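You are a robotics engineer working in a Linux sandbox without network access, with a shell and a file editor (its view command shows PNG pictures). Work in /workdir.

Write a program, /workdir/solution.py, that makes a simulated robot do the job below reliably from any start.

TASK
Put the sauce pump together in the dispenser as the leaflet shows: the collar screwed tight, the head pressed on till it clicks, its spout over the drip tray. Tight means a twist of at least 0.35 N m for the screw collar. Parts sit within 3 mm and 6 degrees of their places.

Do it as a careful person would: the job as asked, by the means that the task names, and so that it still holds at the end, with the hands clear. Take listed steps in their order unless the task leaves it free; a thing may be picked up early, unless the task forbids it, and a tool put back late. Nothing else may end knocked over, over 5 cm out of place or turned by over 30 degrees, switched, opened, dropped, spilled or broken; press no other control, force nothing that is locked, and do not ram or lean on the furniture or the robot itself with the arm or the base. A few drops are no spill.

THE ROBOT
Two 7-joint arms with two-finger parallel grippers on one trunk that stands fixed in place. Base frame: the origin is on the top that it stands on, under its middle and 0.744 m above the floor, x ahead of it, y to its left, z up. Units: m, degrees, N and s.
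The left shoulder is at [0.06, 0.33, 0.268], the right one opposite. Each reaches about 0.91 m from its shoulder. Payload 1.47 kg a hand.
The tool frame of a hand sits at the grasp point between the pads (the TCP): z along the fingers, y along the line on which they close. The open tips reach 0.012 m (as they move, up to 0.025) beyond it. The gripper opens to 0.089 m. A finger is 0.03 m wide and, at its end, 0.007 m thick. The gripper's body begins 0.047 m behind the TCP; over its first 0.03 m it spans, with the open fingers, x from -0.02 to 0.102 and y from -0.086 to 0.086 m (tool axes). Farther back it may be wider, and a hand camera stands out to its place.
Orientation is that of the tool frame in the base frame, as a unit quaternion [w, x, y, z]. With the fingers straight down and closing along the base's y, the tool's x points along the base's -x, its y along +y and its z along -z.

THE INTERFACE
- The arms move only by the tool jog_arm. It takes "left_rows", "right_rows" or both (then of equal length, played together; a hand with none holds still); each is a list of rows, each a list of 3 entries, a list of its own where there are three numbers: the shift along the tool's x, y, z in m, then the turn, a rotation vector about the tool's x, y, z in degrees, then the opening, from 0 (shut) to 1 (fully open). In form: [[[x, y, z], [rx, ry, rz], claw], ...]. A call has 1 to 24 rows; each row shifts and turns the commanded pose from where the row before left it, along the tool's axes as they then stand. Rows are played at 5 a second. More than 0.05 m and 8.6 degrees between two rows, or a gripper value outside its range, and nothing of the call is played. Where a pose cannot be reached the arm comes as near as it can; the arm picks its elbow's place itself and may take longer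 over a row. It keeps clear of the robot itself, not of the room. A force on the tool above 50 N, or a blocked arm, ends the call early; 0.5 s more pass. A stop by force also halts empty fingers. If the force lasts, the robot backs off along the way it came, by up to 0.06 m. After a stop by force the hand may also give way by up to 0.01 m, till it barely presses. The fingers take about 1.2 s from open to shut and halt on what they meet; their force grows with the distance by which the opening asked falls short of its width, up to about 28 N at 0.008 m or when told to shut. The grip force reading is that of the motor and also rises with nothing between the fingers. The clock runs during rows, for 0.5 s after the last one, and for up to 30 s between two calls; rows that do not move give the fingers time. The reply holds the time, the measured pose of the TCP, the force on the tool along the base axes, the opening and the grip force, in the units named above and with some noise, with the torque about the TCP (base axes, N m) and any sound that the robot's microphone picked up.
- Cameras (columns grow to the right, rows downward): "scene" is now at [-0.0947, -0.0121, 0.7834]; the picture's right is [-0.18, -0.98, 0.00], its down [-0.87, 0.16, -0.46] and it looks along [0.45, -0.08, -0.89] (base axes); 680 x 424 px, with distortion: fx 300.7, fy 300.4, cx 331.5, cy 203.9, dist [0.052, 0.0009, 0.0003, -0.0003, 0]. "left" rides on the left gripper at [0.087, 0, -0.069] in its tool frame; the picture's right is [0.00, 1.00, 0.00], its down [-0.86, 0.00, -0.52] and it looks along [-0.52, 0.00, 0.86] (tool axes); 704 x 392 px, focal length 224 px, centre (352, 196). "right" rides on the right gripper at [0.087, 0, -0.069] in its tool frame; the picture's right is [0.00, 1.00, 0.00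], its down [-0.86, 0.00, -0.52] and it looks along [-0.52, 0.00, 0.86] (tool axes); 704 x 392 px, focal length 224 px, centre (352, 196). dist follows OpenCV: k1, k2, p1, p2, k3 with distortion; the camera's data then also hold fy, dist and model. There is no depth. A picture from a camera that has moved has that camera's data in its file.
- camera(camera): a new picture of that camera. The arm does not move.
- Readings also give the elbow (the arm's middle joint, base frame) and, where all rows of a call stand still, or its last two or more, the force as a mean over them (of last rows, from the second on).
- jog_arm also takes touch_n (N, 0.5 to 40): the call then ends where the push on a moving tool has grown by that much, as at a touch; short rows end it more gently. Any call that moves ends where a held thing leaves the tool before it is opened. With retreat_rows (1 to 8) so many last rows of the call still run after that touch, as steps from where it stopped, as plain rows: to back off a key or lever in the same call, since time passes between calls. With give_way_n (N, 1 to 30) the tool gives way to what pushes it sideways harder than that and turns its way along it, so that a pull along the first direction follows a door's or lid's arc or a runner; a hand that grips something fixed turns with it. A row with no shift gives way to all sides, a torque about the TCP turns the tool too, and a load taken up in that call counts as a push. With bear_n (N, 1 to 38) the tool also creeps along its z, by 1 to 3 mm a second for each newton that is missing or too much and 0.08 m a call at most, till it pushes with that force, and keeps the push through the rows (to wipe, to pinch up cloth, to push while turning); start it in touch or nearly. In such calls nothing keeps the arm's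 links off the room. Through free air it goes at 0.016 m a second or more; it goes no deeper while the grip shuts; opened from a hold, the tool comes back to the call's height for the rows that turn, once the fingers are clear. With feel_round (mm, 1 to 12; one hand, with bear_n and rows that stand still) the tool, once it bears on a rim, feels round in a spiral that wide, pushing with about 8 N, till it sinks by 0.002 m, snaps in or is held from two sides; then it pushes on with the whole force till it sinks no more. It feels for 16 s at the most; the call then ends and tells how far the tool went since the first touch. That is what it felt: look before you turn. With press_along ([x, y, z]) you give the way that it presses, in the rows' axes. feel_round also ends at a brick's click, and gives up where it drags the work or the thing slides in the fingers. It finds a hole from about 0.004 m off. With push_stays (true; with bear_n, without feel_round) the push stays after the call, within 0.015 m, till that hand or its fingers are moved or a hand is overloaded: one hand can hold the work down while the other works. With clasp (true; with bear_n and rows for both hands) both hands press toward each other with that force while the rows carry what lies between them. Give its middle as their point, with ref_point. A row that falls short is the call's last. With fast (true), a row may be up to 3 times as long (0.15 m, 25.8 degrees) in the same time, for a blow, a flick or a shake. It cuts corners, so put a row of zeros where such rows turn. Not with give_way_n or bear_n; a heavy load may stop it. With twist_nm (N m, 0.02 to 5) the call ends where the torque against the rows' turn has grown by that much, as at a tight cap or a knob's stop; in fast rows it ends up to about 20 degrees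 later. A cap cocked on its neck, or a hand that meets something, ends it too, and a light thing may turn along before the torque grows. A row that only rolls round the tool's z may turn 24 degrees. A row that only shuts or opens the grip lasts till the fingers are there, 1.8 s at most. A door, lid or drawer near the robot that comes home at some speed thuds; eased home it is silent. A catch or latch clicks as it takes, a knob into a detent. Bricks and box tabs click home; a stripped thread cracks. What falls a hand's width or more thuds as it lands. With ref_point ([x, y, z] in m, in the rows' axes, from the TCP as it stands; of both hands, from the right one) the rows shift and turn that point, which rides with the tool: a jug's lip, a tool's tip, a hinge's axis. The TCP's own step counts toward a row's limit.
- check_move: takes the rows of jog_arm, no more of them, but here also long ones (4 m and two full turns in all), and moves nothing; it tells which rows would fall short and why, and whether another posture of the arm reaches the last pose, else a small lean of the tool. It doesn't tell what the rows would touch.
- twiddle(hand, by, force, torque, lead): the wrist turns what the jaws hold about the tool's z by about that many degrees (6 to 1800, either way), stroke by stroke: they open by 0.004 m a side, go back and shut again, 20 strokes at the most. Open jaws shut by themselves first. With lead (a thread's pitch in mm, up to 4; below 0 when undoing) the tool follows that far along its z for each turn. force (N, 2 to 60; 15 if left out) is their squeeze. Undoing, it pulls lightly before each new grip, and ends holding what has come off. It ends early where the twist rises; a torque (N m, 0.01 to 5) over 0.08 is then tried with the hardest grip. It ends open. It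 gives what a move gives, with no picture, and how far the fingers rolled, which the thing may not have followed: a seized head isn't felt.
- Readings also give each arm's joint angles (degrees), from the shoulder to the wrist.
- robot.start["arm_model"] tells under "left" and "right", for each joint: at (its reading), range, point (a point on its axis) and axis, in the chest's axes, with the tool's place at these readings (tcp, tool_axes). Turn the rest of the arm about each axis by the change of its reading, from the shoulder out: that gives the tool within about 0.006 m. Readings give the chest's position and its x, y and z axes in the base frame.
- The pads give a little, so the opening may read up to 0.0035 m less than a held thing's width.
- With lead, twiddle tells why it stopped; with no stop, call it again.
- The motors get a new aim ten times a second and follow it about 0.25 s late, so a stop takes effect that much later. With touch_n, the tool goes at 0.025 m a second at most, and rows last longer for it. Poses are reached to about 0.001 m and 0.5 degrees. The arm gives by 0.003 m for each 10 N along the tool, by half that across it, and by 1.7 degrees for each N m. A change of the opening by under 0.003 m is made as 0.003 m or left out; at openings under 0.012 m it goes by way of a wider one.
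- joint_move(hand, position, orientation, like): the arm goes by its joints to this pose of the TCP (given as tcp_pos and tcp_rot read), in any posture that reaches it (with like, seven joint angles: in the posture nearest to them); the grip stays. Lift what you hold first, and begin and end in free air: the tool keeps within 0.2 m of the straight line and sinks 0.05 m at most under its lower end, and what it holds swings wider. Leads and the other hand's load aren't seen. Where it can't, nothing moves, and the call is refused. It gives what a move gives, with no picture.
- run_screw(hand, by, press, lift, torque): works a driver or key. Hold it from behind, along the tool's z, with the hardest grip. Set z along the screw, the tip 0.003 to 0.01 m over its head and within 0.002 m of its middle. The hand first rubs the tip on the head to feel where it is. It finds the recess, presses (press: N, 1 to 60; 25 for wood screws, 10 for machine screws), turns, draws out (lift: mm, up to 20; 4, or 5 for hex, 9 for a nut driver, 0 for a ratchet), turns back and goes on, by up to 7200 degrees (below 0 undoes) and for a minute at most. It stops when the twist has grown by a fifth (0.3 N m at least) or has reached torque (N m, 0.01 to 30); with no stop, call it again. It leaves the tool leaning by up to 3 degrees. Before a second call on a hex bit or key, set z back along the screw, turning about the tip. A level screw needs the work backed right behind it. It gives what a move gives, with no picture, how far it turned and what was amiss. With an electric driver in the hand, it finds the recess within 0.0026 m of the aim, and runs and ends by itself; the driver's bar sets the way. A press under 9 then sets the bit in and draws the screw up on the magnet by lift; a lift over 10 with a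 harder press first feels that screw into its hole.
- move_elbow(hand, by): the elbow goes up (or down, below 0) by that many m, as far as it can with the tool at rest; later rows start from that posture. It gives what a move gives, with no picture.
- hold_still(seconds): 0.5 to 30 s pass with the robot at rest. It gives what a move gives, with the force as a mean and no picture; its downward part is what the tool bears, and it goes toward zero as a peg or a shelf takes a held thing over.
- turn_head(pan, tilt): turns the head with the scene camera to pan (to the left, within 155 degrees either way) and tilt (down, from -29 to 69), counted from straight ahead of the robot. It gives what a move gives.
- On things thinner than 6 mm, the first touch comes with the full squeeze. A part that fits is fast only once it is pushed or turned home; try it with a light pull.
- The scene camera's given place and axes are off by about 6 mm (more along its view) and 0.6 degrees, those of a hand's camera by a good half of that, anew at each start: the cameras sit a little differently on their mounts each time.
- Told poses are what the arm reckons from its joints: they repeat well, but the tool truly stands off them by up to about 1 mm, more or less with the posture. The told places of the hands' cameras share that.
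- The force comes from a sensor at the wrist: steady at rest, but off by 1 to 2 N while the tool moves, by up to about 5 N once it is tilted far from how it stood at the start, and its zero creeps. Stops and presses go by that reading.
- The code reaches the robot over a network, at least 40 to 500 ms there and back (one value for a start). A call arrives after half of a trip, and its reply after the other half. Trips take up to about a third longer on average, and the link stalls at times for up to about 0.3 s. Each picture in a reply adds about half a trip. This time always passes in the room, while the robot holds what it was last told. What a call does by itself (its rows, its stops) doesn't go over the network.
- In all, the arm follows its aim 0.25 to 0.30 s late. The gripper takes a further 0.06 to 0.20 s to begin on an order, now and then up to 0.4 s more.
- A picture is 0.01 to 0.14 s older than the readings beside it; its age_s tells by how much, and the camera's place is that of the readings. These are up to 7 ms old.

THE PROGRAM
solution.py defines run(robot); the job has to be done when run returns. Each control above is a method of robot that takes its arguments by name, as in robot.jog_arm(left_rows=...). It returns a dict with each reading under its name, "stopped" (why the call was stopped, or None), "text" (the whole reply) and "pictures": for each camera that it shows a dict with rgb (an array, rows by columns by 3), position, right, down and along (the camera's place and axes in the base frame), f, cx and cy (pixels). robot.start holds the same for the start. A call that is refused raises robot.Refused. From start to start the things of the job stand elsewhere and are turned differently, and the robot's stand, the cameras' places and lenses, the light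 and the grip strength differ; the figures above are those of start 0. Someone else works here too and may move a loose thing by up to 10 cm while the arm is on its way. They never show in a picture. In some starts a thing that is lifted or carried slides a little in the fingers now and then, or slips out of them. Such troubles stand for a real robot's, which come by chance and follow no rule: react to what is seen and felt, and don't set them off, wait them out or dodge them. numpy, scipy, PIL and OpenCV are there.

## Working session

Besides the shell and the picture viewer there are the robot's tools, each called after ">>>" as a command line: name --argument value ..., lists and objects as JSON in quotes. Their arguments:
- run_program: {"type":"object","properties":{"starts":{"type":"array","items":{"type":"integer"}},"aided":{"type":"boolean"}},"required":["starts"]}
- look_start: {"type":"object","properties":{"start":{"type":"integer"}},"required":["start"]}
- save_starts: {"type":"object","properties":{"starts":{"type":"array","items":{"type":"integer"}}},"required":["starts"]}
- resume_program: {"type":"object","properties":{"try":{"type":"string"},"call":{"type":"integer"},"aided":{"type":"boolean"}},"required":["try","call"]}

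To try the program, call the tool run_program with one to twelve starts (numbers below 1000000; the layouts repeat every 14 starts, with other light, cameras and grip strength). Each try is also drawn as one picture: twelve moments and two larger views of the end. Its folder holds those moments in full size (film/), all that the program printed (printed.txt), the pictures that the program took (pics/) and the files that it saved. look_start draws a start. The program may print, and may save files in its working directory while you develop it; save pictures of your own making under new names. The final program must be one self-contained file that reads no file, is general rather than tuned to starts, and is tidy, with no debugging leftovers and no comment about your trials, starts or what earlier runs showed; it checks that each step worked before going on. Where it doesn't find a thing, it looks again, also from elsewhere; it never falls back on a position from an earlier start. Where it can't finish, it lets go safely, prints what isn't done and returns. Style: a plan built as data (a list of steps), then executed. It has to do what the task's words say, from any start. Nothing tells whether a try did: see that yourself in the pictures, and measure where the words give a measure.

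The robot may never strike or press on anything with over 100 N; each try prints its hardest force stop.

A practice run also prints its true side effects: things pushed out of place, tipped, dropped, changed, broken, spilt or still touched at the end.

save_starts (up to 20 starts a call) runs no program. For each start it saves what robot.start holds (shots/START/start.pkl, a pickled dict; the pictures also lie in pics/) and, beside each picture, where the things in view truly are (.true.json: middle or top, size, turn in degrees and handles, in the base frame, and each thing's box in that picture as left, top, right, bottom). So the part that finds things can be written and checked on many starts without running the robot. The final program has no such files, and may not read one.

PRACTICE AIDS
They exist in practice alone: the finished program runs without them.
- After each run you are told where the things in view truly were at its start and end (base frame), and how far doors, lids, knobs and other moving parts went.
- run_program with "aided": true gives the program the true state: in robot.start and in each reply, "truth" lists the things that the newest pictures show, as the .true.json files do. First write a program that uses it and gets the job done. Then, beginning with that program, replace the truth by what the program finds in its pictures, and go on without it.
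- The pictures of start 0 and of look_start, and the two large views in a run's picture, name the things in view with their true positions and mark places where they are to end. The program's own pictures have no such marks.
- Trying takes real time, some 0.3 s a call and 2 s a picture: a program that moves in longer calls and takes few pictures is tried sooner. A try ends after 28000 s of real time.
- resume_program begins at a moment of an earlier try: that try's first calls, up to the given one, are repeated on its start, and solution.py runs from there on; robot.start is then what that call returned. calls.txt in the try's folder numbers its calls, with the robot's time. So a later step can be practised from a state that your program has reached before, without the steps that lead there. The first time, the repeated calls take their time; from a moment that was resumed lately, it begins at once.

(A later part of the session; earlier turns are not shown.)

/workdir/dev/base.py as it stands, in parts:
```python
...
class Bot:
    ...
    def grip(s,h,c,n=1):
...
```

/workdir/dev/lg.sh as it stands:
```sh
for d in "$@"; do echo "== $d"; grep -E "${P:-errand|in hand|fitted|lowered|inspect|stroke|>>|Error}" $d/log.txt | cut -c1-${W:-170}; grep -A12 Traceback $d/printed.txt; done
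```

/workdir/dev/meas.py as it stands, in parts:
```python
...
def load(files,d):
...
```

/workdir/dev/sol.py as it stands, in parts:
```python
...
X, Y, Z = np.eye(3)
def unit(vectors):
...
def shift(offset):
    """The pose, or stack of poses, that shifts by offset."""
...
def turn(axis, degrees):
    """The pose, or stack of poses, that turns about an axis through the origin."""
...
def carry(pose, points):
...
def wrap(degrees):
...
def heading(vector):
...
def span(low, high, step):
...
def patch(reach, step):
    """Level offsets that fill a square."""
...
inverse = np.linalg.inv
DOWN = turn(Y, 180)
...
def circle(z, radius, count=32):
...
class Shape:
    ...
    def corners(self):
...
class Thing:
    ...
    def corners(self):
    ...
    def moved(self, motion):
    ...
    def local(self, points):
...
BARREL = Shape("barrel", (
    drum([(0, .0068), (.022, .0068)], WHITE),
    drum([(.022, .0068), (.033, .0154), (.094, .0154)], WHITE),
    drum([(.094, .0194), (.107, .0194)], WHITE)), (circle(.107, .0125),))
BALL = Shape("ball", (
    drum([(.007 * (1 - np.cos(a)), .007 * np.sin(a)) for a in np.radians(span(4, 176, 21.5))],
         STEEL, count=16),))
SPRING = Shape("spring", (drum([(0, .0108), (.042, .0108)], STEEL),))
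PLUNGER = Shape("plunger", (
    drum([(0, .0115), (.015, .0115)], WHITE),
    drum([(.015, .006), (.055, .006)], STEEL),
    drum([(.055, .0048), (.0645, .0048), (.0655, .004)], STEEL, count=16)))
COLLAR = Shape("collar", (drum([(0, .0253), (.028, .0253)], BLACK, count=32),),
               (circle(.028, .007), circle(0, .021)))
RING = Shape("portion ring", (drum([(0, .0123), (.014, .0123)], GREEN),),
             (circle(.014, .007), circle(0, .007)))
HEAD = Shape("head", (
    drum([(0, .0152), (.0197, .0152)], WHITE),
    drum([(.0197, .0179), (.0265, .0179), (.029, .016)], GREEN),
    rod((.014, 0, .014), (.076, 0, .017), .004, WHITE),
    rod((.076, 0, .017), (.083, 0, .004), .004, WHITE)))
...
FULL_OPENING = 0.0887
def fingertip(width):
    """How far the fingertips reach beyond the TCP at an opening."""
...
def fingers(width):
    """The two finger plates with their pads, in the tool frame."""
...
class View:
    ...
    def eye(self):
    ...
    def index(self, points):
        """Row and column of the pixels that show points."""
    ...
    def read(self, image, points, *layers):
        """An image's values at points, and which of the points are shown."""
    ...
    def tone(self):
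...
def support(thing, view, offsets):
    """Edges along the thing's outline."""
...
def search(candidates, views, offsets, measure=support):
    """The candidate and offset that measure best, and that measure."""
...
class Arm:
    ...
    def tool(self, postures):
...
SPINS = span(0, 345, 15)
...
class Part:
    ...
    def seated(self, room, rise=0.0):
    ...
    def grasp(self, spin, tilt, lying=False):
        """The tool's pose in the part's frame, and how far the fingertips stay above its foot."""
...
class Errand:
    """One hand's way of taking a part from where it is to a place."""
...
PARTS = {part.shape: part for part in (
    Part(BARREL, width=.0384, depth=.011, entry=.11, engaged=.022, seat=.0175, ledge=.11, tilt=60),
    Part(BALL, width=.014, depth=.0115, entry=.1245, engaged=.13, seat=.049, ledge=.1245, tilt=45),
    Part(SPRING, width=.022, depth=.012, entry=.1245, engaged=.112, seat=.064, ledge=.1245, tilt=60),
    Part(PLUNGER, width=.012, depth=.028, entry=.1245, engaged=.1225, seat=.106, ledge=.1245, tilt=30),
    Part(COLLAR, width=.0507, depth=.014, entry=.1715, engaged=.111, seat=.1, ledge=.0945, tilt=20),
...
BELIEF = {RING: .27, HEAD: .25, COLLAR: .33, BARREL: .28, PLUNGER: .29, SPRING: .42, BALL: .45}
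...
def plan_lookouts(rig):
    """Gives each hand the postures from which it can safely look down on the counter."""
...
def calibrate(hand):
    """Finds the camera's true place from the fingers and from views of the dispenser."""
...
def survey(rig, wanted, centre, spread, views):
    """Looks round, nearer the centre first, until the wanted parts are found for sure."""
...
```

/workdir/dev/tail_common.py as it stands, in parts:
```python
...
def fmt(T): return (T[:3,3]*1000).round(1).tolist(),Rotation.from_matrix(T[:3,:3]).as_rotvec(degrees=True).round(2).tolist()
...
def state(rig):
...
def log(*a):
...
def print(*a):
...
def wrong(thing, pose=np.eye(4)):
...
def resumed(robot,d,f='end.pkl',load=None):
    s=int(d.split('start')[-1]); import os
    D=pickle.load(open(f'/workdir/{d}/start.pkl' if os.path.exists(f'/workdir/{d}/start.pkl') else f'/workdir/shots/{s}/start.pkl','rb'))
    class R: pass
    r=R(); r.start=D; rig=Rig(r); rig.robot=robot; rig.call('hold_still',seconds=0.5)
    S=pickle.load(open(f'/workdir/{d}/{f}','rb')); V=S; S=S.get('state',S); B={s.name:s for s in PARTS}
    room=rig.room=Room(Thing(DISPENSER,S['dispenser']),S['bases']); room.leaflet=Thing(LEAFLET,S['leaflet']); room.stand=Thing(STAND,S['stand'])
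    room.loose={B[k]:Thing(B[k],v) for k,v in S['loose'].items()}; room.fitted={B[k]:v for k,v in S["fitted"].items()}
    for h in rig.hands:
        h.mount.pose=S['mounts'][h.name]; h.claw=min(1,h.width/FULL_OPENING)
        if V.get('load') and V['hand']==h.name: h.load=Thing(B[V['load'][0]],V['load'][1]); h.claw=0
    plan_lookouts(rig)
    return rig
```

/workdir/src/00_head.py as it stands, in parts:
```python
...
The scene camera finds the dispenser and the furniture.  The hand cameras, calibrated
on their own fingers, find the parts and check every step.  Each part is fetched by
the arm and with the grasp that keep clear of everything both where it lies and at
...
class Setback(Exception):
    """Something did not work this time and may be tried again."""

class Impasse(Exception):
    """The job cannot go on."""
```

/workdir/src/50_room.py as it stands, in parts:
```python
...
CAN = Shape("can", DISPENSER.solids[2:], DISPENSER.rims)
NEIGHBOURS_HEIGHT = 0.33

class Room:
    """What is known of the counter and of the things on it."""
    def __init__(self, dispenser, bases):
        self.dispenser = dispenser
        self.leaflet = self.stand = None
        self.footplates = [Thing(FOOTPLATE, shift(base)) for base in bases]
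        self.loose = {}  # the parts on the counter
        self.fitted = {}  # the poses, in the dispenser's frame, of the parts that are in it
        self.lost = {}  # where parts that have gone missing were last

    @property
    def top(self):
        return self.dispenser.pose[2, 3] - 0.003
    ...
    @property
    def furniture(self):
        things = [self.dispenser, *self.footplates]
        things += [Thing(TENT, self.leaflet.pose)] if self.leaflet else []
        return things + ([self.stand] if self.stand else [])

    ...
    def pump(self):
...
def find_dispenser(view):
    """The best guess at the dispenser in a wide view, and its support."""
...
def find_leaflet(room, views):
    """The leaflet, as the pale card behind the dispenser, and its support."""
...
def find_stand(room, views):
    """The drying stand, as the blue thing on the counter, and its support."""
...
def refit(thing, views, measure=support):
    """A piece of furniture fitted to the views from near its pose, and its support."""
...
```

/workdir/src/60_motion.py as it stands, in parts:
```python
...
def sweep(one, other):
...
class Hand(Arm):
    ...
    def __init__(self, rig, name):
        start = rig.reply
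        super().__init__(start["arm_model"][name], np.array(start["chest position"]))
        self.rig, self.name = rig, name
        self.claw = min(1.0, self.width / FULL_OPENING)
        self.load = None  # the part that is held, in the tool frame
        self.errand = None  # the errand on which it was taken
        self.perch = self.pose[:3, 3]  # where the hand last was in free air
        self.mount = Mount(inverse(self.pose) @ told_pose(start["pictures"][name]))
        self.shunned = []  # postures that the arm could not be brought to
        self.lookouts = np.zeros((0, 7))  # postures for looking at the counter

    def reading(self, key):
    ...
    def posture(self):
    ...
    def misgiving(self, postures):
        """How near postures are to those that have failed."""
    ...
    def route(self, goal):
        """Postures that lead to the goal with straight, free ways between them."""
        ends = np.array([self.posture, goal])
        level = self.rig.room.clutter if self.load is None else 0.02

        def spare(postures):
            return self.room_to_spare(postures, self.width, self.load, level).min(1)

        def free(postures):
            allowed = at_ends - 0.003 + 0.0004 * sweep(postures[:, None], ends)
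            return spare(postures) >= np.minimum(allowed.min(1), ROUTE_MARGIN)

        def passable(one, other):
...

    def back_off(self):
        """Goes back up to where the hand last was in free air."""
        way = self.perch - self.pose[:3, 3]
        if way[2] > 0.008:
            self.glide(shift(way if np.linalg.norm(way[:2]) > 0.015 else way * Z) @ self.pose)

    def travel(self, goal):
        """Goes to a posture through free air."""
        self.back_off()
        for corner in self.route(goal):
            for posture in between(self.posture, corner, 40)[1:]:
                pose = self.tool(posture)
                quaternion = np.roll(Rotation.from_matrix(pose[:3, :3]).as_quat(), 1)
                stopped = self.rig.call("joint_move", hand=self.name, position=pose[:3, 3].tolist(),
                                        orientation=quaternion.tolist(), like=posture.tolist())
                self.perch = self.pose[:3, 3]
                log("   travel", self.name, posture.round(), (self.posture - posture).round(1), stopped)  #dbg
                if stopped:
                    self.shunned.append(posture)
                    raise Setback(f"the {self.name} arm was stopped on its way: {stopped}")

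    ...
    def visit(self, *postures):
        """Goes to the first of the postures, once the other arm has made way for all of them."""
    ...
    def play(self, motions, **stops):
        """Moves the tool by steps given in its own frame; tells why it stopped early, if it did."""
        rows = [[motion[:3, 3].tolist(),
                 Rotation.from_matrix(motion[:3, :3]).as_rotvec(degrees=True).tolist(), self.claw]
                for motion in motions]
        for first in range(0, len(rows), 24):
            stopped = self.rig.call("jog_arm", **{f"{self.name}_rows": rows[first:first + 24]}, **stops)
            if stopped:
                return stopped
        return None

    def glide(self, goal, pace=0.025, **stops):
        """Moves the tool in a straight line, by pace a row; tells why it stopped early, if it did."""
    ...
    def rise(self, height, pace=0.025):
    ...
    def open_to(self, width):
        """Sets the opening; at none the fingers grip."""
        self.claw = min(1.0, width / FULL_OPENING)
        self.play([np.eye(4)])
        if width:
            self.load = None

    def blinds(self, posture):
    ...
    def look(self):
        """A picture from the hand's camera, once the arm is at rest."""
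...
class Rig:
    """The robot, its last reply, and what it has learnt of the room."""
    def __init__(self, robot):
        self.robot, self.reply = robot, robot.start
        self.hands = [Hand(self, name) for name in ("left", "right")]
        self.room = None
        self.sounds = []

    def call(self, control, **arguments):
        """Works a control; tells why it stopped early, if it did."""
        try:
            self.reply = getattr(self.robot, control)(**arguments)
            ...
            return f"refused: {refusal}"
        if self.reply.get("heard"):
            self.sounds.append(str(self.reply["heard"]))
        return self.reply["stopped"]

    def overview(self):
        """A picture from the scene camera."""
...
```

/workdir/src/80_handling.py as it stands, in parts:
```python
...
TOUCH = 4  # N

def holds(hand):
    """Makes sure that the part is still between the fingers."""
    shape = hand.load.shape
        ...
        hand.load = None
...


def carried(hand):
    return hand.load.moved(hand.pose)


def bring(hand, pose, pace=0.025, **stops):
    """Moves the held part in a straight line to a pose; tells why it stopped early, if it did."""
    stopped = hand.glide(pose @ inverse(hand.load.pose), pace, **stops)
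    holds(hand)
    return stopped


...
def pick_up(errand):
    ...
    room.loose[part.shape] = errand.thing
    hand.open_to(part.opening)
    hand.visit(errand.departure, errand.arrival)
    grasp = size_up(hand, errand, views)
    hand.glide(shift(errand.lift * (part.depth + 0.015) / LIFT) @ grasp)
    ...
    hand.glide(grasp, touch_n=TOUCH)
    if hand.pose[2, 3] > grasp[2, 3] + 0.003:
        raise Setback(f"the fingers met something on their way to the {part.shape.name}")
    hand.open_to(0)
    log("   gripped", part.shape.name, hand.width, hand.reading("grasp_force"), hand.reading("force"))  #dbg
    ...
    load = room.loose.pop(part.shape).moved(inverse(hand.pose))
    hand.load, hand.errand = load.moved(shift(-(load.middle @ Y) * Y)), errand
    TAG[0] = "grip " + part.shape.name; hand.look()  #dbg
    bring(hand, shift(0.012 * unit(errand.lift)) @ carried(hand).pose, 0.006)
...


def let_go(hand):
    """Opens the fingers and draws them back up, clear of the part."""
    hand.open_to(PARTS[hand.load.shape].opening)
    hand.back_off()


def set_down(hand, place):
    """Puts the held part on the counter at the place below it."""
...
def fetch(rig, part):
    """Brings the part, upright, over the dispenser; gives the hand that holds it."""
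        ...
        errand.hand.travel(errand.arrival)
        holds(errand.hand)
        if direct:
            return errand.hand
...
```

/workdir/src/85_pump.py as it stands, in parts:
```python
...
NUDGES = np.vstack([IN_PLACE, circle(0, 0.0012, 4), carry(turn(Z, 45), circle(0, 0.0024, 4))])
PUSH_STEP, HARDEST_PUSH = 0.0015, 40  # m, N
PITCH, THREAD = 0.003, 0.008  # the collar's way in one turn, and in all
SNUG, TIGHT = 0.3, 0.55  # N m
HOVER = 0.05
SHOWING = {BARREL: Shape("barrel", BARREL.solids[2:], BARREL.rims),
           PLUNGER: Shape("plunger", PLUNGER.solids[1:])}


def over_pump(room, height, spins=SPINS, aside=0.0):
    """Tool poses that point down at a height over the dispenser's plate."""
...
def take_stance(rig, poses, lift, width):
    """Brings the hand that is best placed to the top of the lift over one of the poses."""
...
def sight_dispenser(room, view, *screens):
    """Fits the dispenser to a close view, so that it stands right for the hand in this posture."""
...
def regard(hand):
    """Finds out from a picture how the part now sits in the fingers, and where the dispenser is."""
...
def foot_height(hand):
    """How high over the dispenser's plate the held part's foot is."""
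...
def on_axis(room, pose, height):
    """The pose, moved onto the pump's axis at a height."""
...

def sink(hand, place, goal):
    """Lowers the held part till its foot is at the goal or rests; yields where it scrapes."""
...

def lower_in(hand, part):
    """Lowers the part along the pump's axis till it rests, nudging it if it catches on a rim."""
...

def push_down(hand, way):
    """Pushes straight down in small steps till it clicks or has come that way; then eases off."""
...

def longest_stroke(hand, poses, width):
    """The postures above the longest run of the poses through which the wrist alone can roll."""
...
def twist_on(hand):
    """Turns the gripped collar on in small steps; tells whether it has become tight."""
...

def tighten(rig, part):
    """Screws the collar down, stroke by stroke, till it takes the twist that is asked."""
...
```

```bash
cd /workdir && python - <<'EOF'
def sub(f,a,b,n=1):
    t=open(f).read(); assert t.count(a)>=1,(f,a); open(f,'w').write(t.replace(a,b,n))
sub('src/00_head.py','''

class Impasse(Exception):
    """The job cannot go on."""''','')
m='src/60_motion.py'
sub(m,'''        self.errand = None  # the errand on which it was taken
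''','''        self.errand = None  # the errand on which it was taken
        self.grip = 0.0  # the opening at which it was gripped
''')
sub(m,'''        level = self.rig.room.clutter if self.load is None else 0.02
''','''        level = 0.07 if self.load else self.rig.room.clutter
''')
sub(m,'''    def back_off(self):''','''    def act(self, control, **arguments):
        """Works a control; tells why it stopped early, if it did, and notices a lost load."""
        stopped = self.rig.call(control, **arguments)
        if control == "joint_move":
            self.perch = self.pose[:3, 3]
        if self.load and ("left the tool" in (stopped or "") or self.width < 0.6 * self.grip - 0.002):
            lost, self.load = self.load.moved(self.pose), None
            self.rig.room.lost[lost.shape] = lost.middle
            log("   lost at", lost.middle, stopped, self.width)  #dbg
            raise Setback(f"the {lost.shape.name} has slipped out of the fingers")
        return stopped

    def back_off(self):''')
sub(m,'''                stopped = self.rig.call("joint_move", hand=self.name, position=pose[:3, 3].tolist(),
                                        orientation=quaternion.tolist(), like=posture.tolist())
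                self.perch = self.pose[:3, 3]
''','''                stopped = self.act("joint_move", hand=self.name, position=pose[:3, 3].tolist(),
                                   orientation=quaternion.tolist(), like=posture.tolist())
''')
sub(m,'''stopped = self.rig.call("jog_arm", **''','''stopped = self.act("jog_arm", **''')
sub(m,'''        self.claw = min(1.0, width / FULL_OPENING)
        self.play([np.eye(4)])
        if width:
            self.load = None
''','''        self.claw, self.load = min(1.0, width / FULL_OPENING), None
        self.play([np.eye(4)])
''')
sub(m,'''"""Sets the opening; at none the fingers grip."""''','''"""Sets the opening, letting go of any load; at none the fingers grip."""''')
h='src/80_handling.py'
t=open(h).read()
i=t.index('def holds(hand):'); j=t.index('def carried(hand):')
t=t[:i]+t[j:]
t=t.replace('''    stopped = hand.glide(pose @ inverse(hand.load.pose), pace, **stops)
    holds(hand)
    return stopped
''','''    return hand.glide(pose @ inverse(hand.load.pose), pace, **stops)
''')
t=t.replace('''        holds(errand.hand)
''','')
t=t.replace('''    if hand.pose[2, 3] > grasp[2, 3] + 0.003:
''','''    if hand.pose[2, 3] > grasp[2, 3] + 0.003:
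        hand.shunned.append(errand.departure)
''')
t=t.replace('''        hand.open_to(part.opening)
        raise Setback(f"the fingers did not close''','''        hand.open_to(part.opening)
        hand.shunned.append(errand.departure)
        raise Setback(f"the fingers did not close''')
t=t.replace('''    hand.load, hand.errand = load.moved(shift(-(load.middle @ Y) * Y)), errand
''','''    hand.load = load.moved(shift(-(load.middle @ Y) * Y))
    hand.errand, hand.grip = errand, hand.width
''')
t=t.replace('''    hand.open_to(part.opening)
    hand.visit(errand.departure''','''    hand.back_off()
    hand.open_to(part.opening)
    hand.visit(errand.departure''')
open(h,'w').write(t)

p='src/85_pump.py'
t=open(p).read()
t=t.replace('''    holds(hand)
''','')
t=t.replace("PUSH_STEP, HARDEST_PUSH = 0.0015, 40  # m, N","PUSH_STEP, HARDEST_PUSH = 0.002, 42  # m, N")
i=t.index('def sink(hand, place, goal):'); j=t.index('def lower_in(')
t=t[:i]+'''def sink(hand, start, goal):
    """Lowers the held part from a pose till its foot is at the goal or rests; yields where it scrapes."""
    plate, zero = hand.rig.room.dispenser.pose[2, 3], hand.reading("force")

    def at(height):
        return shift((plate + height - start[2, 3]) * Z) @ start

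    for _ in range(10):
        stopped = bring(hand, at(max(goal, foot_height(hand) - 0.04)), touch_n=TOUCH)
        sideways = (hand.reading("force") - zero) * (1, 1, 0)
        if foot_height(hand) < goal + 0.0015 or (stopped and np.linalg.norm(sideways) < 1.5):
            return
        if stopped:
            start = shift(0.0007 * unit(sideways)) @ start
            bring(hand, at(foot_height(hand)))


'''+t[j:]
i=t.index('def push_down(hand, way):'); j=t.index('def longest_stroke(')
t=t[:i]+'''def push_down(hand, part, way):
    """Pushes the part down that way to its seat, in small steps; then eases off."""
    rig, start, zero, down = hand.rig, hand.pose[2, 3], hand.reading("force")[2], -hand.pose[2, :3]
    asked = gone = 0.0
    while asked < way + 0.045:
        stopped = hand.play([shift(PUSH_STEP * down)])
        asked, before, gone = asked + PUSH_STEP, gone, start - hand.pose[2, 3]
        log("   push", round(asked, 4), round(gone, 4), "of", round(way, 4), hand.reading("force"), rig.reply.get("heard"), stopped)  #dbg
        if part.shape is HEAD:
            home = rig.room.clicked = bool(rig.reply.get("heard")) and gone > way - 0.004
        else:
            home = gone > way - 0.002 and gone - before < 0.3 * PUSH_STEP
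        if stopped:
            return
        if home or gone > way + 0.003 or hand.reading("force")[2] - zero > HARDEST_PUSH:
            break
    hand.play([shift((gone - asked) / 2 * down)] * 2)


def gleam(room, view, bright, dull):
    """How much brighter the view shows one circle in the pump's bore than another, at best."""
    brightness = np.log(view.tone.mean(2) + 0.02)
    offsets = patch(0.0015, 0.0005)[:, None]
    one, other = (view.read(brightness, carry(room.dispenser.pose, circle(*ring)) + offsets)[0].mean(1)
                  for ring in (bright, dull))
    return (one - other).max()


def seen_on_pump(room, part, views):
    """The pose in the dispenser in which the views show the part, if they do."""
    if part.shape in GLEAMS:
        *circles, least = GLEAMS[part.shape]
        log("   inspect", part.shape.name, round(gleam(room, views[-1], *circles), 2), wrong(part.seated(room)))  #dbg
        return shift(part.seat * Z) if gleam(room, views[-1], *circles) > least else None
    yaws = span(0, 358, 2) if part.shape is HEAD else [0]
    things = [Thing(SHOWING.get(part.shape, part.shape), part.seated(room).pose @ turn(Z, yaw))
              for yaw in yaws]
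    thing, score = search(things, views, span(-0.003, 0.016, 0.0005)[:, None] * Z, likeness)
    log("   inspect", part.shape.name, round(score, 2), fmt(inverse(part.seated(room).pose) @ thing.pose), wrong(Thing(part.shape, thing.pose)))  #dbg
    return inverse(room.dispenser.pose) @ thing.pose if score > 0.9 * BELIEF[part.shape] else None


def inspect(rig, part):
    """Looks, from up to three sides, whether and how the part sits on the pump."""
    room, views = rig.room, []
    TAG[0] = "check " + part.shape.name  #dbg
    if part.shape in GLEAMS:
        poses = over_pump(room, 0.175, aside=0.087)  # the camera looks straight down the bore
    else:
        poses = over_pump(room, part.seat + part.shape.height + 0.06)
    for _ in range(3):
        hand = take_stance(rig, poses, 0.01, 0.06)
        views.append(hand.look())
        sight_dispenser(room, views[-1])
        pose = seen_on_pump(room, part, views)
        if pose is not None:
            room.fitted[part.shape] = pose
            return
        poses = poses[poses[:, :3, 0] @ hand.pose[:3, 0] < 0.75]
    if room.fitted.pop(part.shape, None) is not None:
        room.lost[part.shape] = room.dispenser.middle


def proud(room, part):
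    """How far the part stands above its seat."""
    return room.fitted[part.shape][2, 3] - part.seat


def put_in(rig, part):
    """Fetches the part and lowers it into or onto the pump; a push fit is pushed home."""
    hand = fetch(rig, part)
    regard(hand)
    lower_in(hand, part)
    if part.shape in (PLUNGER, HEAD) and not rig.nopush:
        push_down(hand, part, foot_height(hand) - part.seat)
    rig.room.fitted[part.shape] = shift(foot_height(hand) * Z)
    let_go(hand)


def grasp_on_pump(hand, height, depth):
    """Comes straight down over the pump till the tool is at a height; the last depth by touch."""
    room = hand.rig.room
    TAG[0] = "over pump"  #dbg
    sight_dispenser(room, hand.look())
    upright = turn(Z, heading(-hand.pose[:3, 0])) @ DOWN
    hand.glide(on_axis(room, upright, height + depth))
    hand.glide(on_axis(room, upright, height), touch_n=TOUCH)
    if room.dispenser.local(hand.pose[:3, 3])[2] > height + 0.004:
        raise Setback("the fingers met something over the pump")


def press_home(rig, part):
    """Presses the part down to its seat with the tips of the shut fingers."""
    room = rig.room
    home = part.seat + part.shape.height + fingertip(0)
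    hand = take_stance(rig, over_pump(room, home), HOVER, 0)
    grasp_on_pump(hand, home + max(proud(room, part), 0) + 0.002, 0.008)
    push_down(hand, part, room.dispenser.local(hand.pose[:3, 3])[2] - home)
    hand.back_off()


def aim_spout(rig):
    """Turns the head on the pump till its spout is over the middle of the drip tray."""
    room, part = rig.room, PARTS[HEAD]
    askew = heading(room.fitted[HEAD][:3, 0])
    height = part.seat + HEAD.height - part.depth + fingertip(part.width)
    spins = np.array([-20, 0, 20, 160, 180, 200]) - askew
    hand = take_stance(rig, over_pump(room, height, spins), HOVER, part.opening)
    grasp_on_pump(hand, height, part.depth + 0.004)
    hand.open_to(0)
    count = int(abs(askew) / 4) + 1
    hand.play([turn(Z, askew / count)] * count, twist_nm=SNUG)
    hand.open_to(part.opening)
    hand.back_off()


'''+t[j:]
i=t.index('def tighten(rig, part):')
t=t[:i]+'''def screw(hand, stroke, limit):
    """Turns the collar in strokes till the twist rises; tells how far it turned. Ends gripping."""
    rows, turned = int(abs(stroke) / 5), 0.0
    while True:
        hand.open_to(0)
        start = heading(hand.pose[:3, 0])
        stopped = hand.play([shift(PITCH * stroke / rows / 360 * Z) @ turn(Z, stroke / rows)] * rows,
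                            twist_nm=SNUG if stroke > 0 else 3 * TIGHT)
        rolled = wrap(start - heading(hand.pose[:3, 0]) - stroke / 2) + stroke / 2
        turned += abs(rolled)
        log("   turned", round(turned), hand.rig.room.dispenser.local(hand.pose[:3, 3]), hand.posture.round(), hand.reading("force"), hand.reading("ft_torque"), stopped, hand.rig.reply.get("heard"))  #dbg
        if (stopped and stroke > 0 and twist_on(hand)) or turned > limit:
            return turned
        hand.open_to(PARTS[COLLAR].opening)
        hand.play([turn(Z, -rolled / 12)] * 12)


def tighten(rig, part):
    """Screws the collar down till it takes the twist that is asked, and checks that it sits low."""
    room = rig.room
    way = max(proud(room, part), 0)
    height = part.seat + COLLAR.height - part.depth + fingertip(part.width)
    strokes = [(longest_stroke(hand, over_pump(room, height), part.opening), hand) for hand in rig.hands]
    strokes = [(postures, hand) for postures, hand in strokes if len(postures) > 2]
    if not strokes:
        raise Setback("no hand has room to turn the collar")
    postures, hand = max(strokes, key=lambda entry: min(len(entry[0]), 9)
                         - 0.02 * sweep(entry[0][0], entry[1].posture))
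    stroke = SPINS[1] * (len(postures) - 1)
    log("   stroke", hand.name, stroke)  #dbg
    hand.back_off()
    hand.open_to(part.opening)
    hand.visit(*postures)
    grasp_on_pump(hand, height + way, part.depth + 0.004)
    needed = 360 * way / PITCH
    turned = screw(hand, stroke, needed + 450)
    tight = hand.reading("ft_torque")[2] > 0.8 * TIGHT
    cocked = tight and turned < needed - 450
    if cocked:
        screw(hand, -max(min(stroke, turned), 15), turned + 45)
    hand.open_to(part.opening)
    hand.back_off()
    inspect(rig, part)
    if cocked or not tight or COLLAR not in room.fitted or proud(room, part) > LEEWAY:
        raise Setback("the collar has not come down tight")
'''
t=t.replace('''HOVER = 0.05
''','''HOVER = 0.05
LEEWAY = 0.0035  # how high a part may seem to stand when it is home
''').replace('''PLUNGER.solids[1:])}
''','''PLUNGER.solids[1:])}
# Parts that show only down the bore: a bright and a dull circle (height, radius), and the least contrast.
GLEAMS = {BALL: ((.0615, .003), (.056, .0068), 0.08), SPRING: ((.105, .0098), (.118, .0125), 0.08)}
''').replace("PITCH, THREAD = 0.003, 0.008  # the collar's way in one turn, and in all","PITCH = 0.003").replace("< 112)","< 105)")
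open(p,'w').write(t)
sub('src/50_room.py','''        self.lost = {}  # where parts that have gone missing were last
''','''        self.lost = {}  # where parts that have gone missing were last
        self.clicked = False  # whether the head was heard to snap on
        self.views = []  # the close views taken so far
''')
sub(m,'''        self.sounds = []
''','''        self.nopush = False  #dbg
''')
sub(m,'''        if self.reply.get("heard"):
            self.sounds.append(str(self.reply["heard"]))
''','''        if self.reply.get("heard"): log("   HEARD", self.reply["heard"])  #dbg
''')
EOF
cat > src/90_plan.py <<'EOF'
# ---------------------------------------------------------------- the steps

ATTEMPTS = 6
GLANCES = (0, -30, 30, -60, 60)
CLEARANCE = 0.1


def find_furniture(rig):
    """Finds the dispenser, the leaflet and the stand, turning the head and raising the hands if need be."""
    pan, tilt = rig.robot.start["head pan, tilt"]
    for glance in GLANCES:
        if glance:
            rig.call("turn_head", pan=float(np.clip(pan + glance, -150, 150)), tilt=tilt)
            for hand in rig.hands:
                hand.rise(float(np.clip(0.5 - hand.pose[2, 3], 0, 0.05)))
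        view = rig.overview()
        dispenser, score = find_dispenser(view)
        if score > 0.34:
            room = Room(dispenser, [hand.base for hand in rig.hands])
            room.leaflet, leaflet_score = find_leaflet(room, [view])
            room.stand, stand_score = find_stand(room, [view])
            log("furniture", score, leaflet_score, stand_score)  #dbg
            if min(leaflet_score, stand_score) > FURNITURE_BELIEF:
                rig.room = room
                return plan_lookouts(rig)
    raise Setback("the dispenser, the leaflet and the stand do not all show")


def calibrate_cameras(rig):
    room = rig.room
    TAG[0] = "survey"  #dbg
    room.views = [view for hand in rig.hands for view in calibrate(hand)]
    if support(room.dispenser, room.views)[0] < 0.35:
        raise Setback("the hand cameras do not agree on the dispenser")
    leaflet, leaflet_score = refit(room.leaflet, room.views, pallor)
    stand, stand_score = refit(room.stand, room.views)
    log("furniture", leaflet_score, stand_score)  #dbg
    room.leaflet = leaflet if leaflet_score > FURNITURE_BELIEF else room.leaflet
    room.stand = stand if stand_score > FURNITURE_BELIEF else room.stand


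def find_parts(rig):
    """Looks for all parts; any that do not show now are looked for again when their turn comes."""
    room = rig.room
    try:
        survey(rig, set(PARTS) - set(room.loose), room.dispenser.middle, 0.3, room.views)
    except Setback as setback:
        print(f"So far, {setback}.")
    for t in room.loose.values(): log("found", t.shape.name, wrong(t))  #dbg


def fit(rig, part):
    """Puts the part on the pump, unless it is there already, and sees that it is."""
    room, shape = rig.room, part.shape
    lost_here = shape in room.lost and np.hypot(*room.dispenser.local(room.lost[shape])[:2]) < 0.03
    if shape not in room.loose and (shape in room.fitted or lost_here):
        inspect(rig, part)
    if shape not in room.fitted:
        put_in(rig, part)
        inspect(rig, part)
    if shape not in room.fitted:
        raise Setback(f"the {shape.name} does not show on the pump")


def seat(rig, part):
    """Fits the part, and presses it down if it stands too high or has not clicked."""
    room, shape = rig.room, part.shape

    def home():
        return (shape in room.fitted and proud(room, part) < LEEWAY
                and (room.clicked or shape is not HEAD))

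    fit(rig, part)
    if not home() and shape is not RING:
        press_home(rig, part)
        inspect(rig, part)
    if not home():
        raise Setback(f"the {shape.name} is not home")


def point_spout(rig):
    room = rig.room
    for _ in range(3):
        if HEAD not in room.fitted:
            seat(rig, PARTS[HEAD])
        if abs(heading(room.fitted[HEAD][:3, 0])) < 3.5:
            return
        aim_spout(rig)
        inspect(rig, PARTS[HEAD])
    raise Setback("the spout is not over the drip tray")


def stand_clear(rig):
    """Takes any hand that is near the pump to the nearest lookout well away from it."""
    top = carry(rig.room.dispenser.pose, 0.19 * Z[None])
    for hand in rig.hands:
        hand.back_off()
        if np.linalg.norm(hand.pose[:3, 3] - top) < CLEARANCE + 0.025:
            away = hand.lookouts[np.linalg.norm(hand.tool(hand.lookouts)[:, :3, 3] - top, axis=1) > 0.2]
            hand.visit(away[np.argmin(sweep(away, hand.posture) + 100 * hand.misgiving(away))])


def recover(rig):
    """After a setback, puts what is held back where it came from and lifts the hands."""
    for hand in rig.hands:
        try:
            if hand.load:
                hand.travel(hand.errand.departure)
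                set_down(hand, hand.errand.thing.pose)
            hand.back_off()
        except Setback as setback:
            print(f"Putting it back: {setback}.")
        if hand.load:
            put_down_here(hand)


def put_down_here(hand):
    """Lowers the held part straight down till it rests on something, and lets go of it there."""
    room, thing = hand.rig.room, carried(hand)
    try:
        bring(hand, shift((room.top - thing.corners[:, 2].min()) * Z) @ thing.pose, 0.005, touch_n=TOUCH)
        room.lost[thing.shape] = carried(hand).middle
        let_go(hand)
    except Setback as setback:
        print(f"Putting it down: {setback}.")


@dataclass(frozen=True)
class Step:
    """A piece of the job.  Its action checks its own result and raises Setback if that is wanting."""
    text: str
    action: callable
    arguments: tuple = ()


PLAN = [
    Step("find the dispenser", find_furniture),
    Step("calibrate the hand cameras", calibrate_cameras),
    Step("find the parts", find_parts),
    Step("put the barrel into the dispenser's neck", seat, (PARTS[BARREL],)),
    Step("drop the ball into the barrel", fit, (PARTS[BALL],)),
    Step("put the spring into the barrel", fit, (PARTS[SPRING],)),
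    Step("push the plunger into the barrel", seat, (PARTS[PLUNGER],)),
    Step("set the collar on the neck", fit, (PARTS[COLLAR],)),
    Step("screw the collar tight", tighten, (PARTS[COLLAR],)),
    Step("slide the portion ring onto the stem", seat, (PARTS[RING],)),
    Step("press the head on till it clicks", seat, (PARTS[HEAD],)),
    Step("point the spout over the drip tray", point_spout),
    Step("take the hands clear", stand_clear),
]


def carry_out(rig, step):
    """Tries a step till it has worked; tells whether it has."""
    for _ in range(ATTEMPTS):
        try:
            step.action(rig, *step.arguments)
            return True
        except Setback as setback:
            print(f"Trying to {step.text}: {setback}.")
            if rig.room:
                recover(rig)
    return False


def run(robot):
    keep_start(robot)  #dbg
    rig = Rig(robot)
    for number, step in enumerate(PLAN):
        if not carry_out(rig, step):
            print("Not done: " + "; ".join(left.text for left in PLAN[number:]) + ".")
            return
        log("DONE", step.text, "t=%.0f" % rig.reply["time"]); keep_state(rig, number)  #dbg
    print("The pump is put together.")
EOF
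sed -i 's/^NEIGHBOURS_HEIGHT = 0.33$/NEIGHBOURS_HEIGHT = 0.33\nFURNITURE_BELIEF = 0.25/' src/50_room.py
cat >> dev/tail_common.py <<'EOF'
def keep_start(robot):
    pickle.dump({**robot.start,'pictures':{k:{a:b for a,b in p.items() if a!='rgb'} for k,p in robot.start['pictures'].items()}},open('start.pkl','wb'))
def keep_state(rig,n):
    pickle.dump(state(rig),open('end.pkl','wb')); pickle.dump(state(rig),open('s%02d.pkl'%n,'wb'))
EOF
: > dev/tail_main.py
grep -n "grip head\|hand head" runs/019_start4/log.txt; tail -32 runs/019_start4/calls.txt | tr '\n' ';'
cat > dev/tail_b.py <<'EOF'
def run(robot):
    F=sorted(__import__('glob').glob('/workdir/runs/019_start4/v???.pkl')); f=[f for f in F if pickle.load(open(f,'rb'))['tag']=='hand head'][0]
    rig=resumed(robot,'runs/019_start4',f.split('/')[-1]); room=rig.room
    h=[h for h in rig.hands if h.load][0]; part=PARTS[HEAD]; h.grip=h.width
    h.errand=Errand(0,h,None,None,None,None,part.seated(room).pose@turn(Z,12),None)
    regard(h); lower_in(h,part); room.fitted[HEAD]=shift(foot_height(h)*Z); let_go(h)
    seat(rig,part); log('clicked',room.clicked)
    room.clicked=False; press_home(rig,part); room.clicked=True
    point_spout(rig); stand_clear(rig)
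EOF
python dev/build.py b
```

```text
259:   picture 42 right grip head t=379 cpu=34
264:   picture 43 right hand head t=387 cpu=34
251 373.7 s camera;252 374.9 s jog_arm;253 376.5 s jog_arm;254 378.1 s jog_arm;255 379.1 s jog_arm;256 379.4 s camera;257 380.8 s jog_arm;258 382.5 s jog_arm;259 384.1 s joint_move;260 385.7 s joint_move;261 386.8 s jog_arm;262 387.0 s camera;263 388.4 s jog_arm;264 389.9 s jog_arm;265 391.0 s jog_arm;266 392.0 s jog_arm;267 393.0 s jog_arm;268 394.0 s jog_arm;269 395.1 s jog_arm;270 396.1 s jog_arm;271 397.1 s jog_arm;272 398.1 s jog_arm;273 399.1 s jog_arm;274 400.1 s jog_arm;275 401.2 s jog_arm;276 402.4 s jog_arm;277 403.8 s jog_arm;278 405.0 s jog_arm;279 406.7 s jog_arm;280 407.9 s joint_move;281 408.9 s jog_arm;282 409.2 s camera;
```

>>> resume_program --try "019_start4" --call 262 --aided true

```text
start 4: the program crashed; ended at 404 s after 11 calls; force stops 0; side effects: none; picture: runs/020_start4/film.png
truly, at the start (base frame, m): pump barrel middle [0.281, -0.149, 0.046], turned 128.0 degrees; valve ball middle [0.396, 0.025, -0.001], turned 69.0 degrees; pump spring middle [0.419, -0.243, 0.013], turned -110.0 degrees; pump plunger middle [0.668, -0.075, 0.025], turned -165.0 degrees; portion ring middle [0.692, -0.199, -0.001], turned -39.0 degrees; screw collar middle [0.553, -0.333, 0.006], turned -47.0 degrees; pump head middle [0.684, -0.321, 0.007], turned 21.0 degrees; sauce pump leaflet middle [0.437, 0.159, 0.125], turned -5.0 degrees; drying stand middle [0.248, -0.063, 0.023], turned -11.0 degrees
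truly, at the end (base frame, m): pump plunger middle [0.496, -0.074, 0.134], turned -160.0 degrees; portion ring middle [0.496, -0.074, 0.13], turned -20.0 degrees; screw collar middle [0.496, -0.074, 0.109], turned 144.0 degrees; pump head middle [0.497, -0.108, 0.176], turned 1.0 degrees; sauce pump leaflet middle [0.437, 0.159, 0.125], turned -5.0 degrees; drying stand middle [0.248, -0.063, 0.023], turned -11.0 degrees
Traceback (most recent call last):
  File "solution.py", line 2202, in run
    seat(rig,part); log('clicked',room.clicked)
    ~~~~^^^^^^^^^^
  File "solution.py", line 2039, in seat
    press_home(rig, part)
    ~~~~~~~~~~^^^^^^^^^^^
  File "solution.py", line 1875, in press_home
    hand = take_stance(rig, over_pump(room, home), HOVER, 0)
  File "solution.py", line 1706, in take_stance
    raise Setback("no hand can get over the pump")
<run_path>.Setback: no hand can get over the pump
```

```bash
cd /workdir && cut -c1-190 runs/020_start4/log.txt | grep -v travel; cat runs/020_start4/printed.txt
```

```text
   picture 0 right hand head t=390 cpu=1
   in hand ('err', [0.2, 0.0, 0.8], 'lean 0.1/0', 'yaw -0') 0.0358
   dispenser [-0.2 -0.1 -0.1] [0.4446]
   glide [ 0.3  0.  26.6] off [-0.1  0.  -0.6] [0.1 0.2 0.1] F [0.  0.  0.3] q [ 28.   8.   3. 110.  -0.  62. -61.]  
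   glide [-0.   0.1 16.9] off [0.5 0.2 8. ] [ 0.   0.1 -0. ] F [-0.2  0.  -2.3] q [ 28.   8.   3. 111.  -0.  61. -61.] stopped in row 1 (right hand): the force on the tool changed 
   lowered to 0.166 of 0.158 0.174
   glide [-255.5  -68.6  -99.5] off [ 1.7 -0.9  0.1] [0.2 0.  0. ] F [-0.2 -0.1  0.4] q [ 14. -21. -12. 125.  -4.  75. -88.]  
   picture 1 left check head t=404 cpu=2
   dispenser [ 0.7 -1.  -0.2] [0.4091]
   inspect head 0.48 ([0.0, -0.0, 6.0], [-0.0, 0.0, 12.0]) ('err', [0.4, -1.2, -1.1], 'lean 0.0/0', 'yaw 0')
Traceback (most recent call last):
  File "solution.py", line 2202, in run
    seat(rig,part); log('clicked',room.clicked)
    ~~~~^^^^^^^^^^
  File "solution.py", line 2039, in seat
    press_home(rig, part)
    ~~~~~~~~~~^^^^^^^^^^^
  File "solution.py", line 1875, in press_home
    hand = take_stance(rig, over_pump(room, home), HOVER, 0)
  File "solution.py", line 1706, in take_stance
    raise Setback("no hand can get over the pump")
<run_path>.Setback: no hand can get over the pump
```

```bash
cd /workdir && python - <<'EOF'
def sub(f,a,b,n=1):
    t=open(f).read(); assert t.count(a)>=1,(f,a); open(f,'w').write(t.replace(a,b,n))
sub('src/85_pump.py','''    hand = take_stance(rig, over_pump(room, home), HOVER, 0)
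    grasp_on_pump(hand, home + max(proud(room, part), 0) + 0.002, 0.008)
''','''    above = home + max(proud(room, part), 0) + 0.003
    hand = take_stance(rig, over_pump(room, above), HOVER, 0)
    grasp_on_pump(hand, above, 0.008)
''')
sub('dev/tail_common.py',"h.claw=min(1,h.width/FULL_OPENING)","h.claw=min(1,h.width/FULL_OPENING); h.perch=h.pose[:3,3]")
sub('dev/tail_b.py',"room.clicked=False; press_home(rig,part)","room.fitted[HEAD][2,3]=.16; press_home(rig,part)")
EOF
python dev/build.py b
```

```text
(no output)
```

>>> resume_program --try "019_start4" --call 262 --aided true

```text
start 4: the program ran to its end; ended at 469 s after 70 calls; force stops 0; side effects: none; picture: runs/021_start4/film.png
truly, at the start (base frame, m): pump barrel middle [0.281, -0.149, 0.046], turned 128.0 degrees; valve ball middle [0.396, 0.025, -0.001], turned 69.0 degrees; pump spring middle [0.419, -0.243, 0.013], turned -110.0 degrees; pump plunger middle [0.668, -0.075, 0.025], turned -165.0 degrees; portion ring middle [0.692, -0.199, -0.001], turned -39.0 degrees; screw collar middle [0.553, -0.333, 0.006], turned -47.0 degrees; pump head middle [0.684, -0.321, 0.007], turned 21.0 degrees; sauce pump leaflet middle [0.437, 0.159, 0.125], turned -5.0 degrees; drying stand middle [0.248, -0.063, 0.023], turned -11.0 degrees
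truly, at the end (base frame, m): pump plunger middle [0.495, -0.073, 0.134], turned -174.0 degrees; portion ring middle [0.495, -0.074, 0.13], turned -20.0 degrees; screw collar middle [0.496, -0.074, 0.109], turned 145.0 degrees; pump head middle [0.489, -0.107, 0.169], turned -11.0 degrees; sauce pump leaflet middle [0.437, 0.159, 0.125], turned -5.0 degrees
```

```bash
cd /workdir && cut -c1-150 runs/021_start4/log.txt | grep -v "travel\|picture"; cat runs/021_start4/printed.txt
```

```text
   in hand ('err', [0.3, 0.1, 0.9], 'lean 0.1/0', 'yaw -0') 0.0358
   dispenser [-0.1  0.  -0. ] [0.4387]
   glide [ 0.3  0.  26.5] off [-0.2  0.1 -0.5] [0.  0.1 0.1] F [0.  0.  0.4] q [ 28.   8.   3. 110.  -0.  62. -61.]  
   glide [-0.1  0.2 17. ] off [0.1 0.1 7.4] [ 0.   0.1 -0. ] F [ 0.   0.  -2.6] q [ 28.   8.   3. 111.  -1.  61. -61.] stopped in row 1 (right hand): 
   lowered to 0.1654 of 0.158 0.174
   glide [ -0.1   0.2 -34.5] off [-0.2 -0.1  0. ] [0. 0. 0.] F [-0.1 -0.1  0.3] q [ 27.   6.   3. 108.  -1.  66. -60.]  
   dispenser [-0.1 -0.5  0. ] [0.4043]
   inspect head 0.58 ([0.0, -0.0, 5.0], [0.0, -0.0, 12.0]) ('err', [-0.2, -0.6, -0.9], 'lean 0.0/0', 'yaw 0')
   dispenser [0.  0.4 0.2] [0.4041]
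   glide [ 0.1 -0.1 41.3] off [-0.2  0.1  0.1] [-0.1  0.1 -0. ] F [-0.2 -0.1  0.3] q [ 27.   7.   4. 109.  -1.  64. -63.]  
   glide [-0.1  0.2  8.1] off [-0.3 -0.5  0.7] [ 0.4 -0.1 -0. ] F [-0.2 -0.1  0.6] q [ 27.   7.   4. 110.  -0.  62. -64.]  
   push 0.002 0.0023 of 0.0087 [-0.3 -0.1  0.7] None None
   push 0.004 0.0024 of 0.0087 [-0.8 -0.7  3.7] None None
   push 0.006 0.0027 of 0.0087 [-1.5 -1.1  6.8] None None
   push 0.008 0.0025 of 0.0087 [-1.1 -1.7  9.4] None None
   push 0.01 0.0029 of 0.0087 [-1.1 -1.5 11.6] None None
   push 0.012 0.0032 of 0.0087 [-1.6 -1.8 13.4] None None
   push 0.014 0.0037 of 0.0087 [-1.6 -2.  15.5] None None
   HEARD snap
   push 0.016 0.0067 of 0.0087 [-1.6 -1.9 13.5] snap None
   glide [  0.4   0.1 -55.5] off [-0.2  0.2  0. ] [0. 0. 0.] F [-0.6 -0.2  0.7] q [ 26.   5.   4. 104.  -0.  70. -64.]  
   dispenser [ 0.  -0.   0.2] [0.411]
   inspect head 0.56 ([0.0, -0.0, 0.0], [0.0, -0.0, 12.0]) ('err', [-0.2, 0.8, -0.5], 'lean 0.0/3', 'yaw 0')
clicked True
   dispenser [-0.   0.1  0.2] [0.4096]
   glide [-0.1 -0.1 42.4] off [ 0.1 -0.  -0.7] [-0.1 -0.1  0. ] F [-0.3  0.   0.5] q [ 26.   7.   4. 110.  -1.  63. -63.]  
   glide [ 0.  -0.1  7.3] off [ 0.1 -0.  -0.1] [-0.1 -0.1  0. ] F [-0.4 -0.1  0.6] q [ 26.   8.   4. 110.  -1.  62. -63.]  
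   push 0.002 0.0013 of 0.0029 [-0.5  0.2  2.1] None None
   push 0.004 0.0016 of 0.0029 [-0.6  0.4  4. ] None None
   push 0.006 0.0017 of 0.0029 [-0.6 -0.2  6.9] None None
   push 0.008 0.0018 of 0.0029 [-1.5 -0.7 10. ] None None
   push 0.01 0.002 of 0.0029 [-1.7 -0.9 12.7] None None
   push 0.012 0.003 of 0.0029 [-2.1 -1.  14.3] None None
   push 0.014 0.0032 of 0.0029 [-3.  -2.  17.3] None None
   push 0.016 0.0033 of 0.0029 [-3.9 -2.  20.3] None None
   push 0.018 0.0033 of 0.0029 [-4.3 -2.  21.8] None None
   push 0.02 0.0033 of 0.0029 [-5.4 -3.2 26.5] None None
   push 0.022 0.0033 of 0.0029 [-5.7 -3.5 29.2] None None
   push 0.024 0.0032 of 0.0029 [-6.1 -4.  30.7] None None
   push 0.026 0.0031 of 0.0029 [-6.5 -4.  34.7] None None
   push 0.028 0.0028 of 0.0029 [-6.8 -5.3 37.7] None None
   push 0.03 0.0028 of 0.0029 [-6.8 -5.2 40.2] None None
   push 0.032 0.0028 of 0.0029 [-6.7 -5.3 42.9] None None
   glide [  0.2  -0.3 -53.4] off [ 0.  -0.6  0.4] [ 0.1 -0.1 -0. ] F [-0.6 -0.3  0.5] q [ 26.   6.   5. 104.  -0.  70. -64.]  
   dispenser [-0.2  0.1  0. ] [0.4155]
   glide [ 0.2 -0.1 34.5] off [ 0.2  0.  -1.1] [-0.1  0.1 -0. ] F [-0.1  0.1  1. ] q [ 26.   8.   5. 110.  -1.  62. -60.]  
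   glide [-0.  -0.2 14.9] off [0.4 0.1 0.4] [-0.1  0.1 -0. ] F [-0.3  0.   0.9] q [ 26.   9.   5. 112.  -1.  60. -60.]  
   glide [  0.1  -0.  -49. ] off [-1.1 -0.4 -0.1] [-0.1 -0.1 -0. ] F [-0.4  0.2  0.9] q [ 26.   6.   5. 107.  -0.  67. -49.]  
   dispenser [ 0.1 -0.4 -0.1] [0.4101]
   inspect head 0.55 ([-0.0, 0.0, -2.0], [0.0, -0.0, -2.0]) ('err', [-0.6, -0.6, -1.4], 'lean 0.0/0', 'yaw -1')
```

```bash
cd /workdir && python - <<'EOF'
def sub(f,a,b,n=1):
    t=open(f).read(); assert t.count(a)>=1,(f,a); open(f,'w').write(t.replace(a,b,n))
sub('src/50_room.py','''        self.clicked = False  # whether the head was heard to snap on
''','')
sub('src/60_motion.py','''        self.nopush = False  #dbg
''','''        self.clicked = False  # whether something was heard to snap home
''')
sub('src/60_motion.py','''        return self.reply["stopped"]''','''        self.clicked |= any(sound in str(self.reply.get("heard")) for sound in ("snap", "click"))
        return self.reply["stopped"]''')
p='src/85_pump.py'
sub(p,'''        if part.shape is HEAD:
            home = rig.room.clicked = bool(rig.reply.get("heard")) and gone > way - 0.004
        else:
            home = gone > way - 0.002 and gone - before < 0.3 * PUSH_STEP
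        if stopped:
            return
''','''        if stopped:
            return
        halted = gone > way - 0.002 and gone - before < 0.3 * PUSH_STEP
        home = rig.clicked if part.shape is HEAD else halted
''')
sub(p,''' and not rig.nopush''','')
sub(p,'''    regard(hand)
    lower_in(hand, part)
''','''    regard(hand)
    rig.clicked = False
    lower_in(hand, part)
''')
t=open('src/90_plan.py').read()
i=t.index('def seat(rig, part):'); j=t.index('def point_spout(')
t=t[:i]+'''def seat(rig, part):
    """Fits the part, and presses it down if it stands too high or has not clicked."""
    room, shape = rig.room, part.shape
    fit(rig, part)
    if shape is not RING and (proud(room, part) > LEEWAY or (shape is HEAD and not rig.clicked)):
        press_home(rig, part)
        inspect(rig, part)
    if shape not in room.fitted or proud(room, part) > LEEWAY:
        raise Setback(f"the {shape.name} is not home")


'''+t[j:]
open('src/90_plan.py','w').write(t)
EOF
python dev/build.py main
```

```text
(no output)
```

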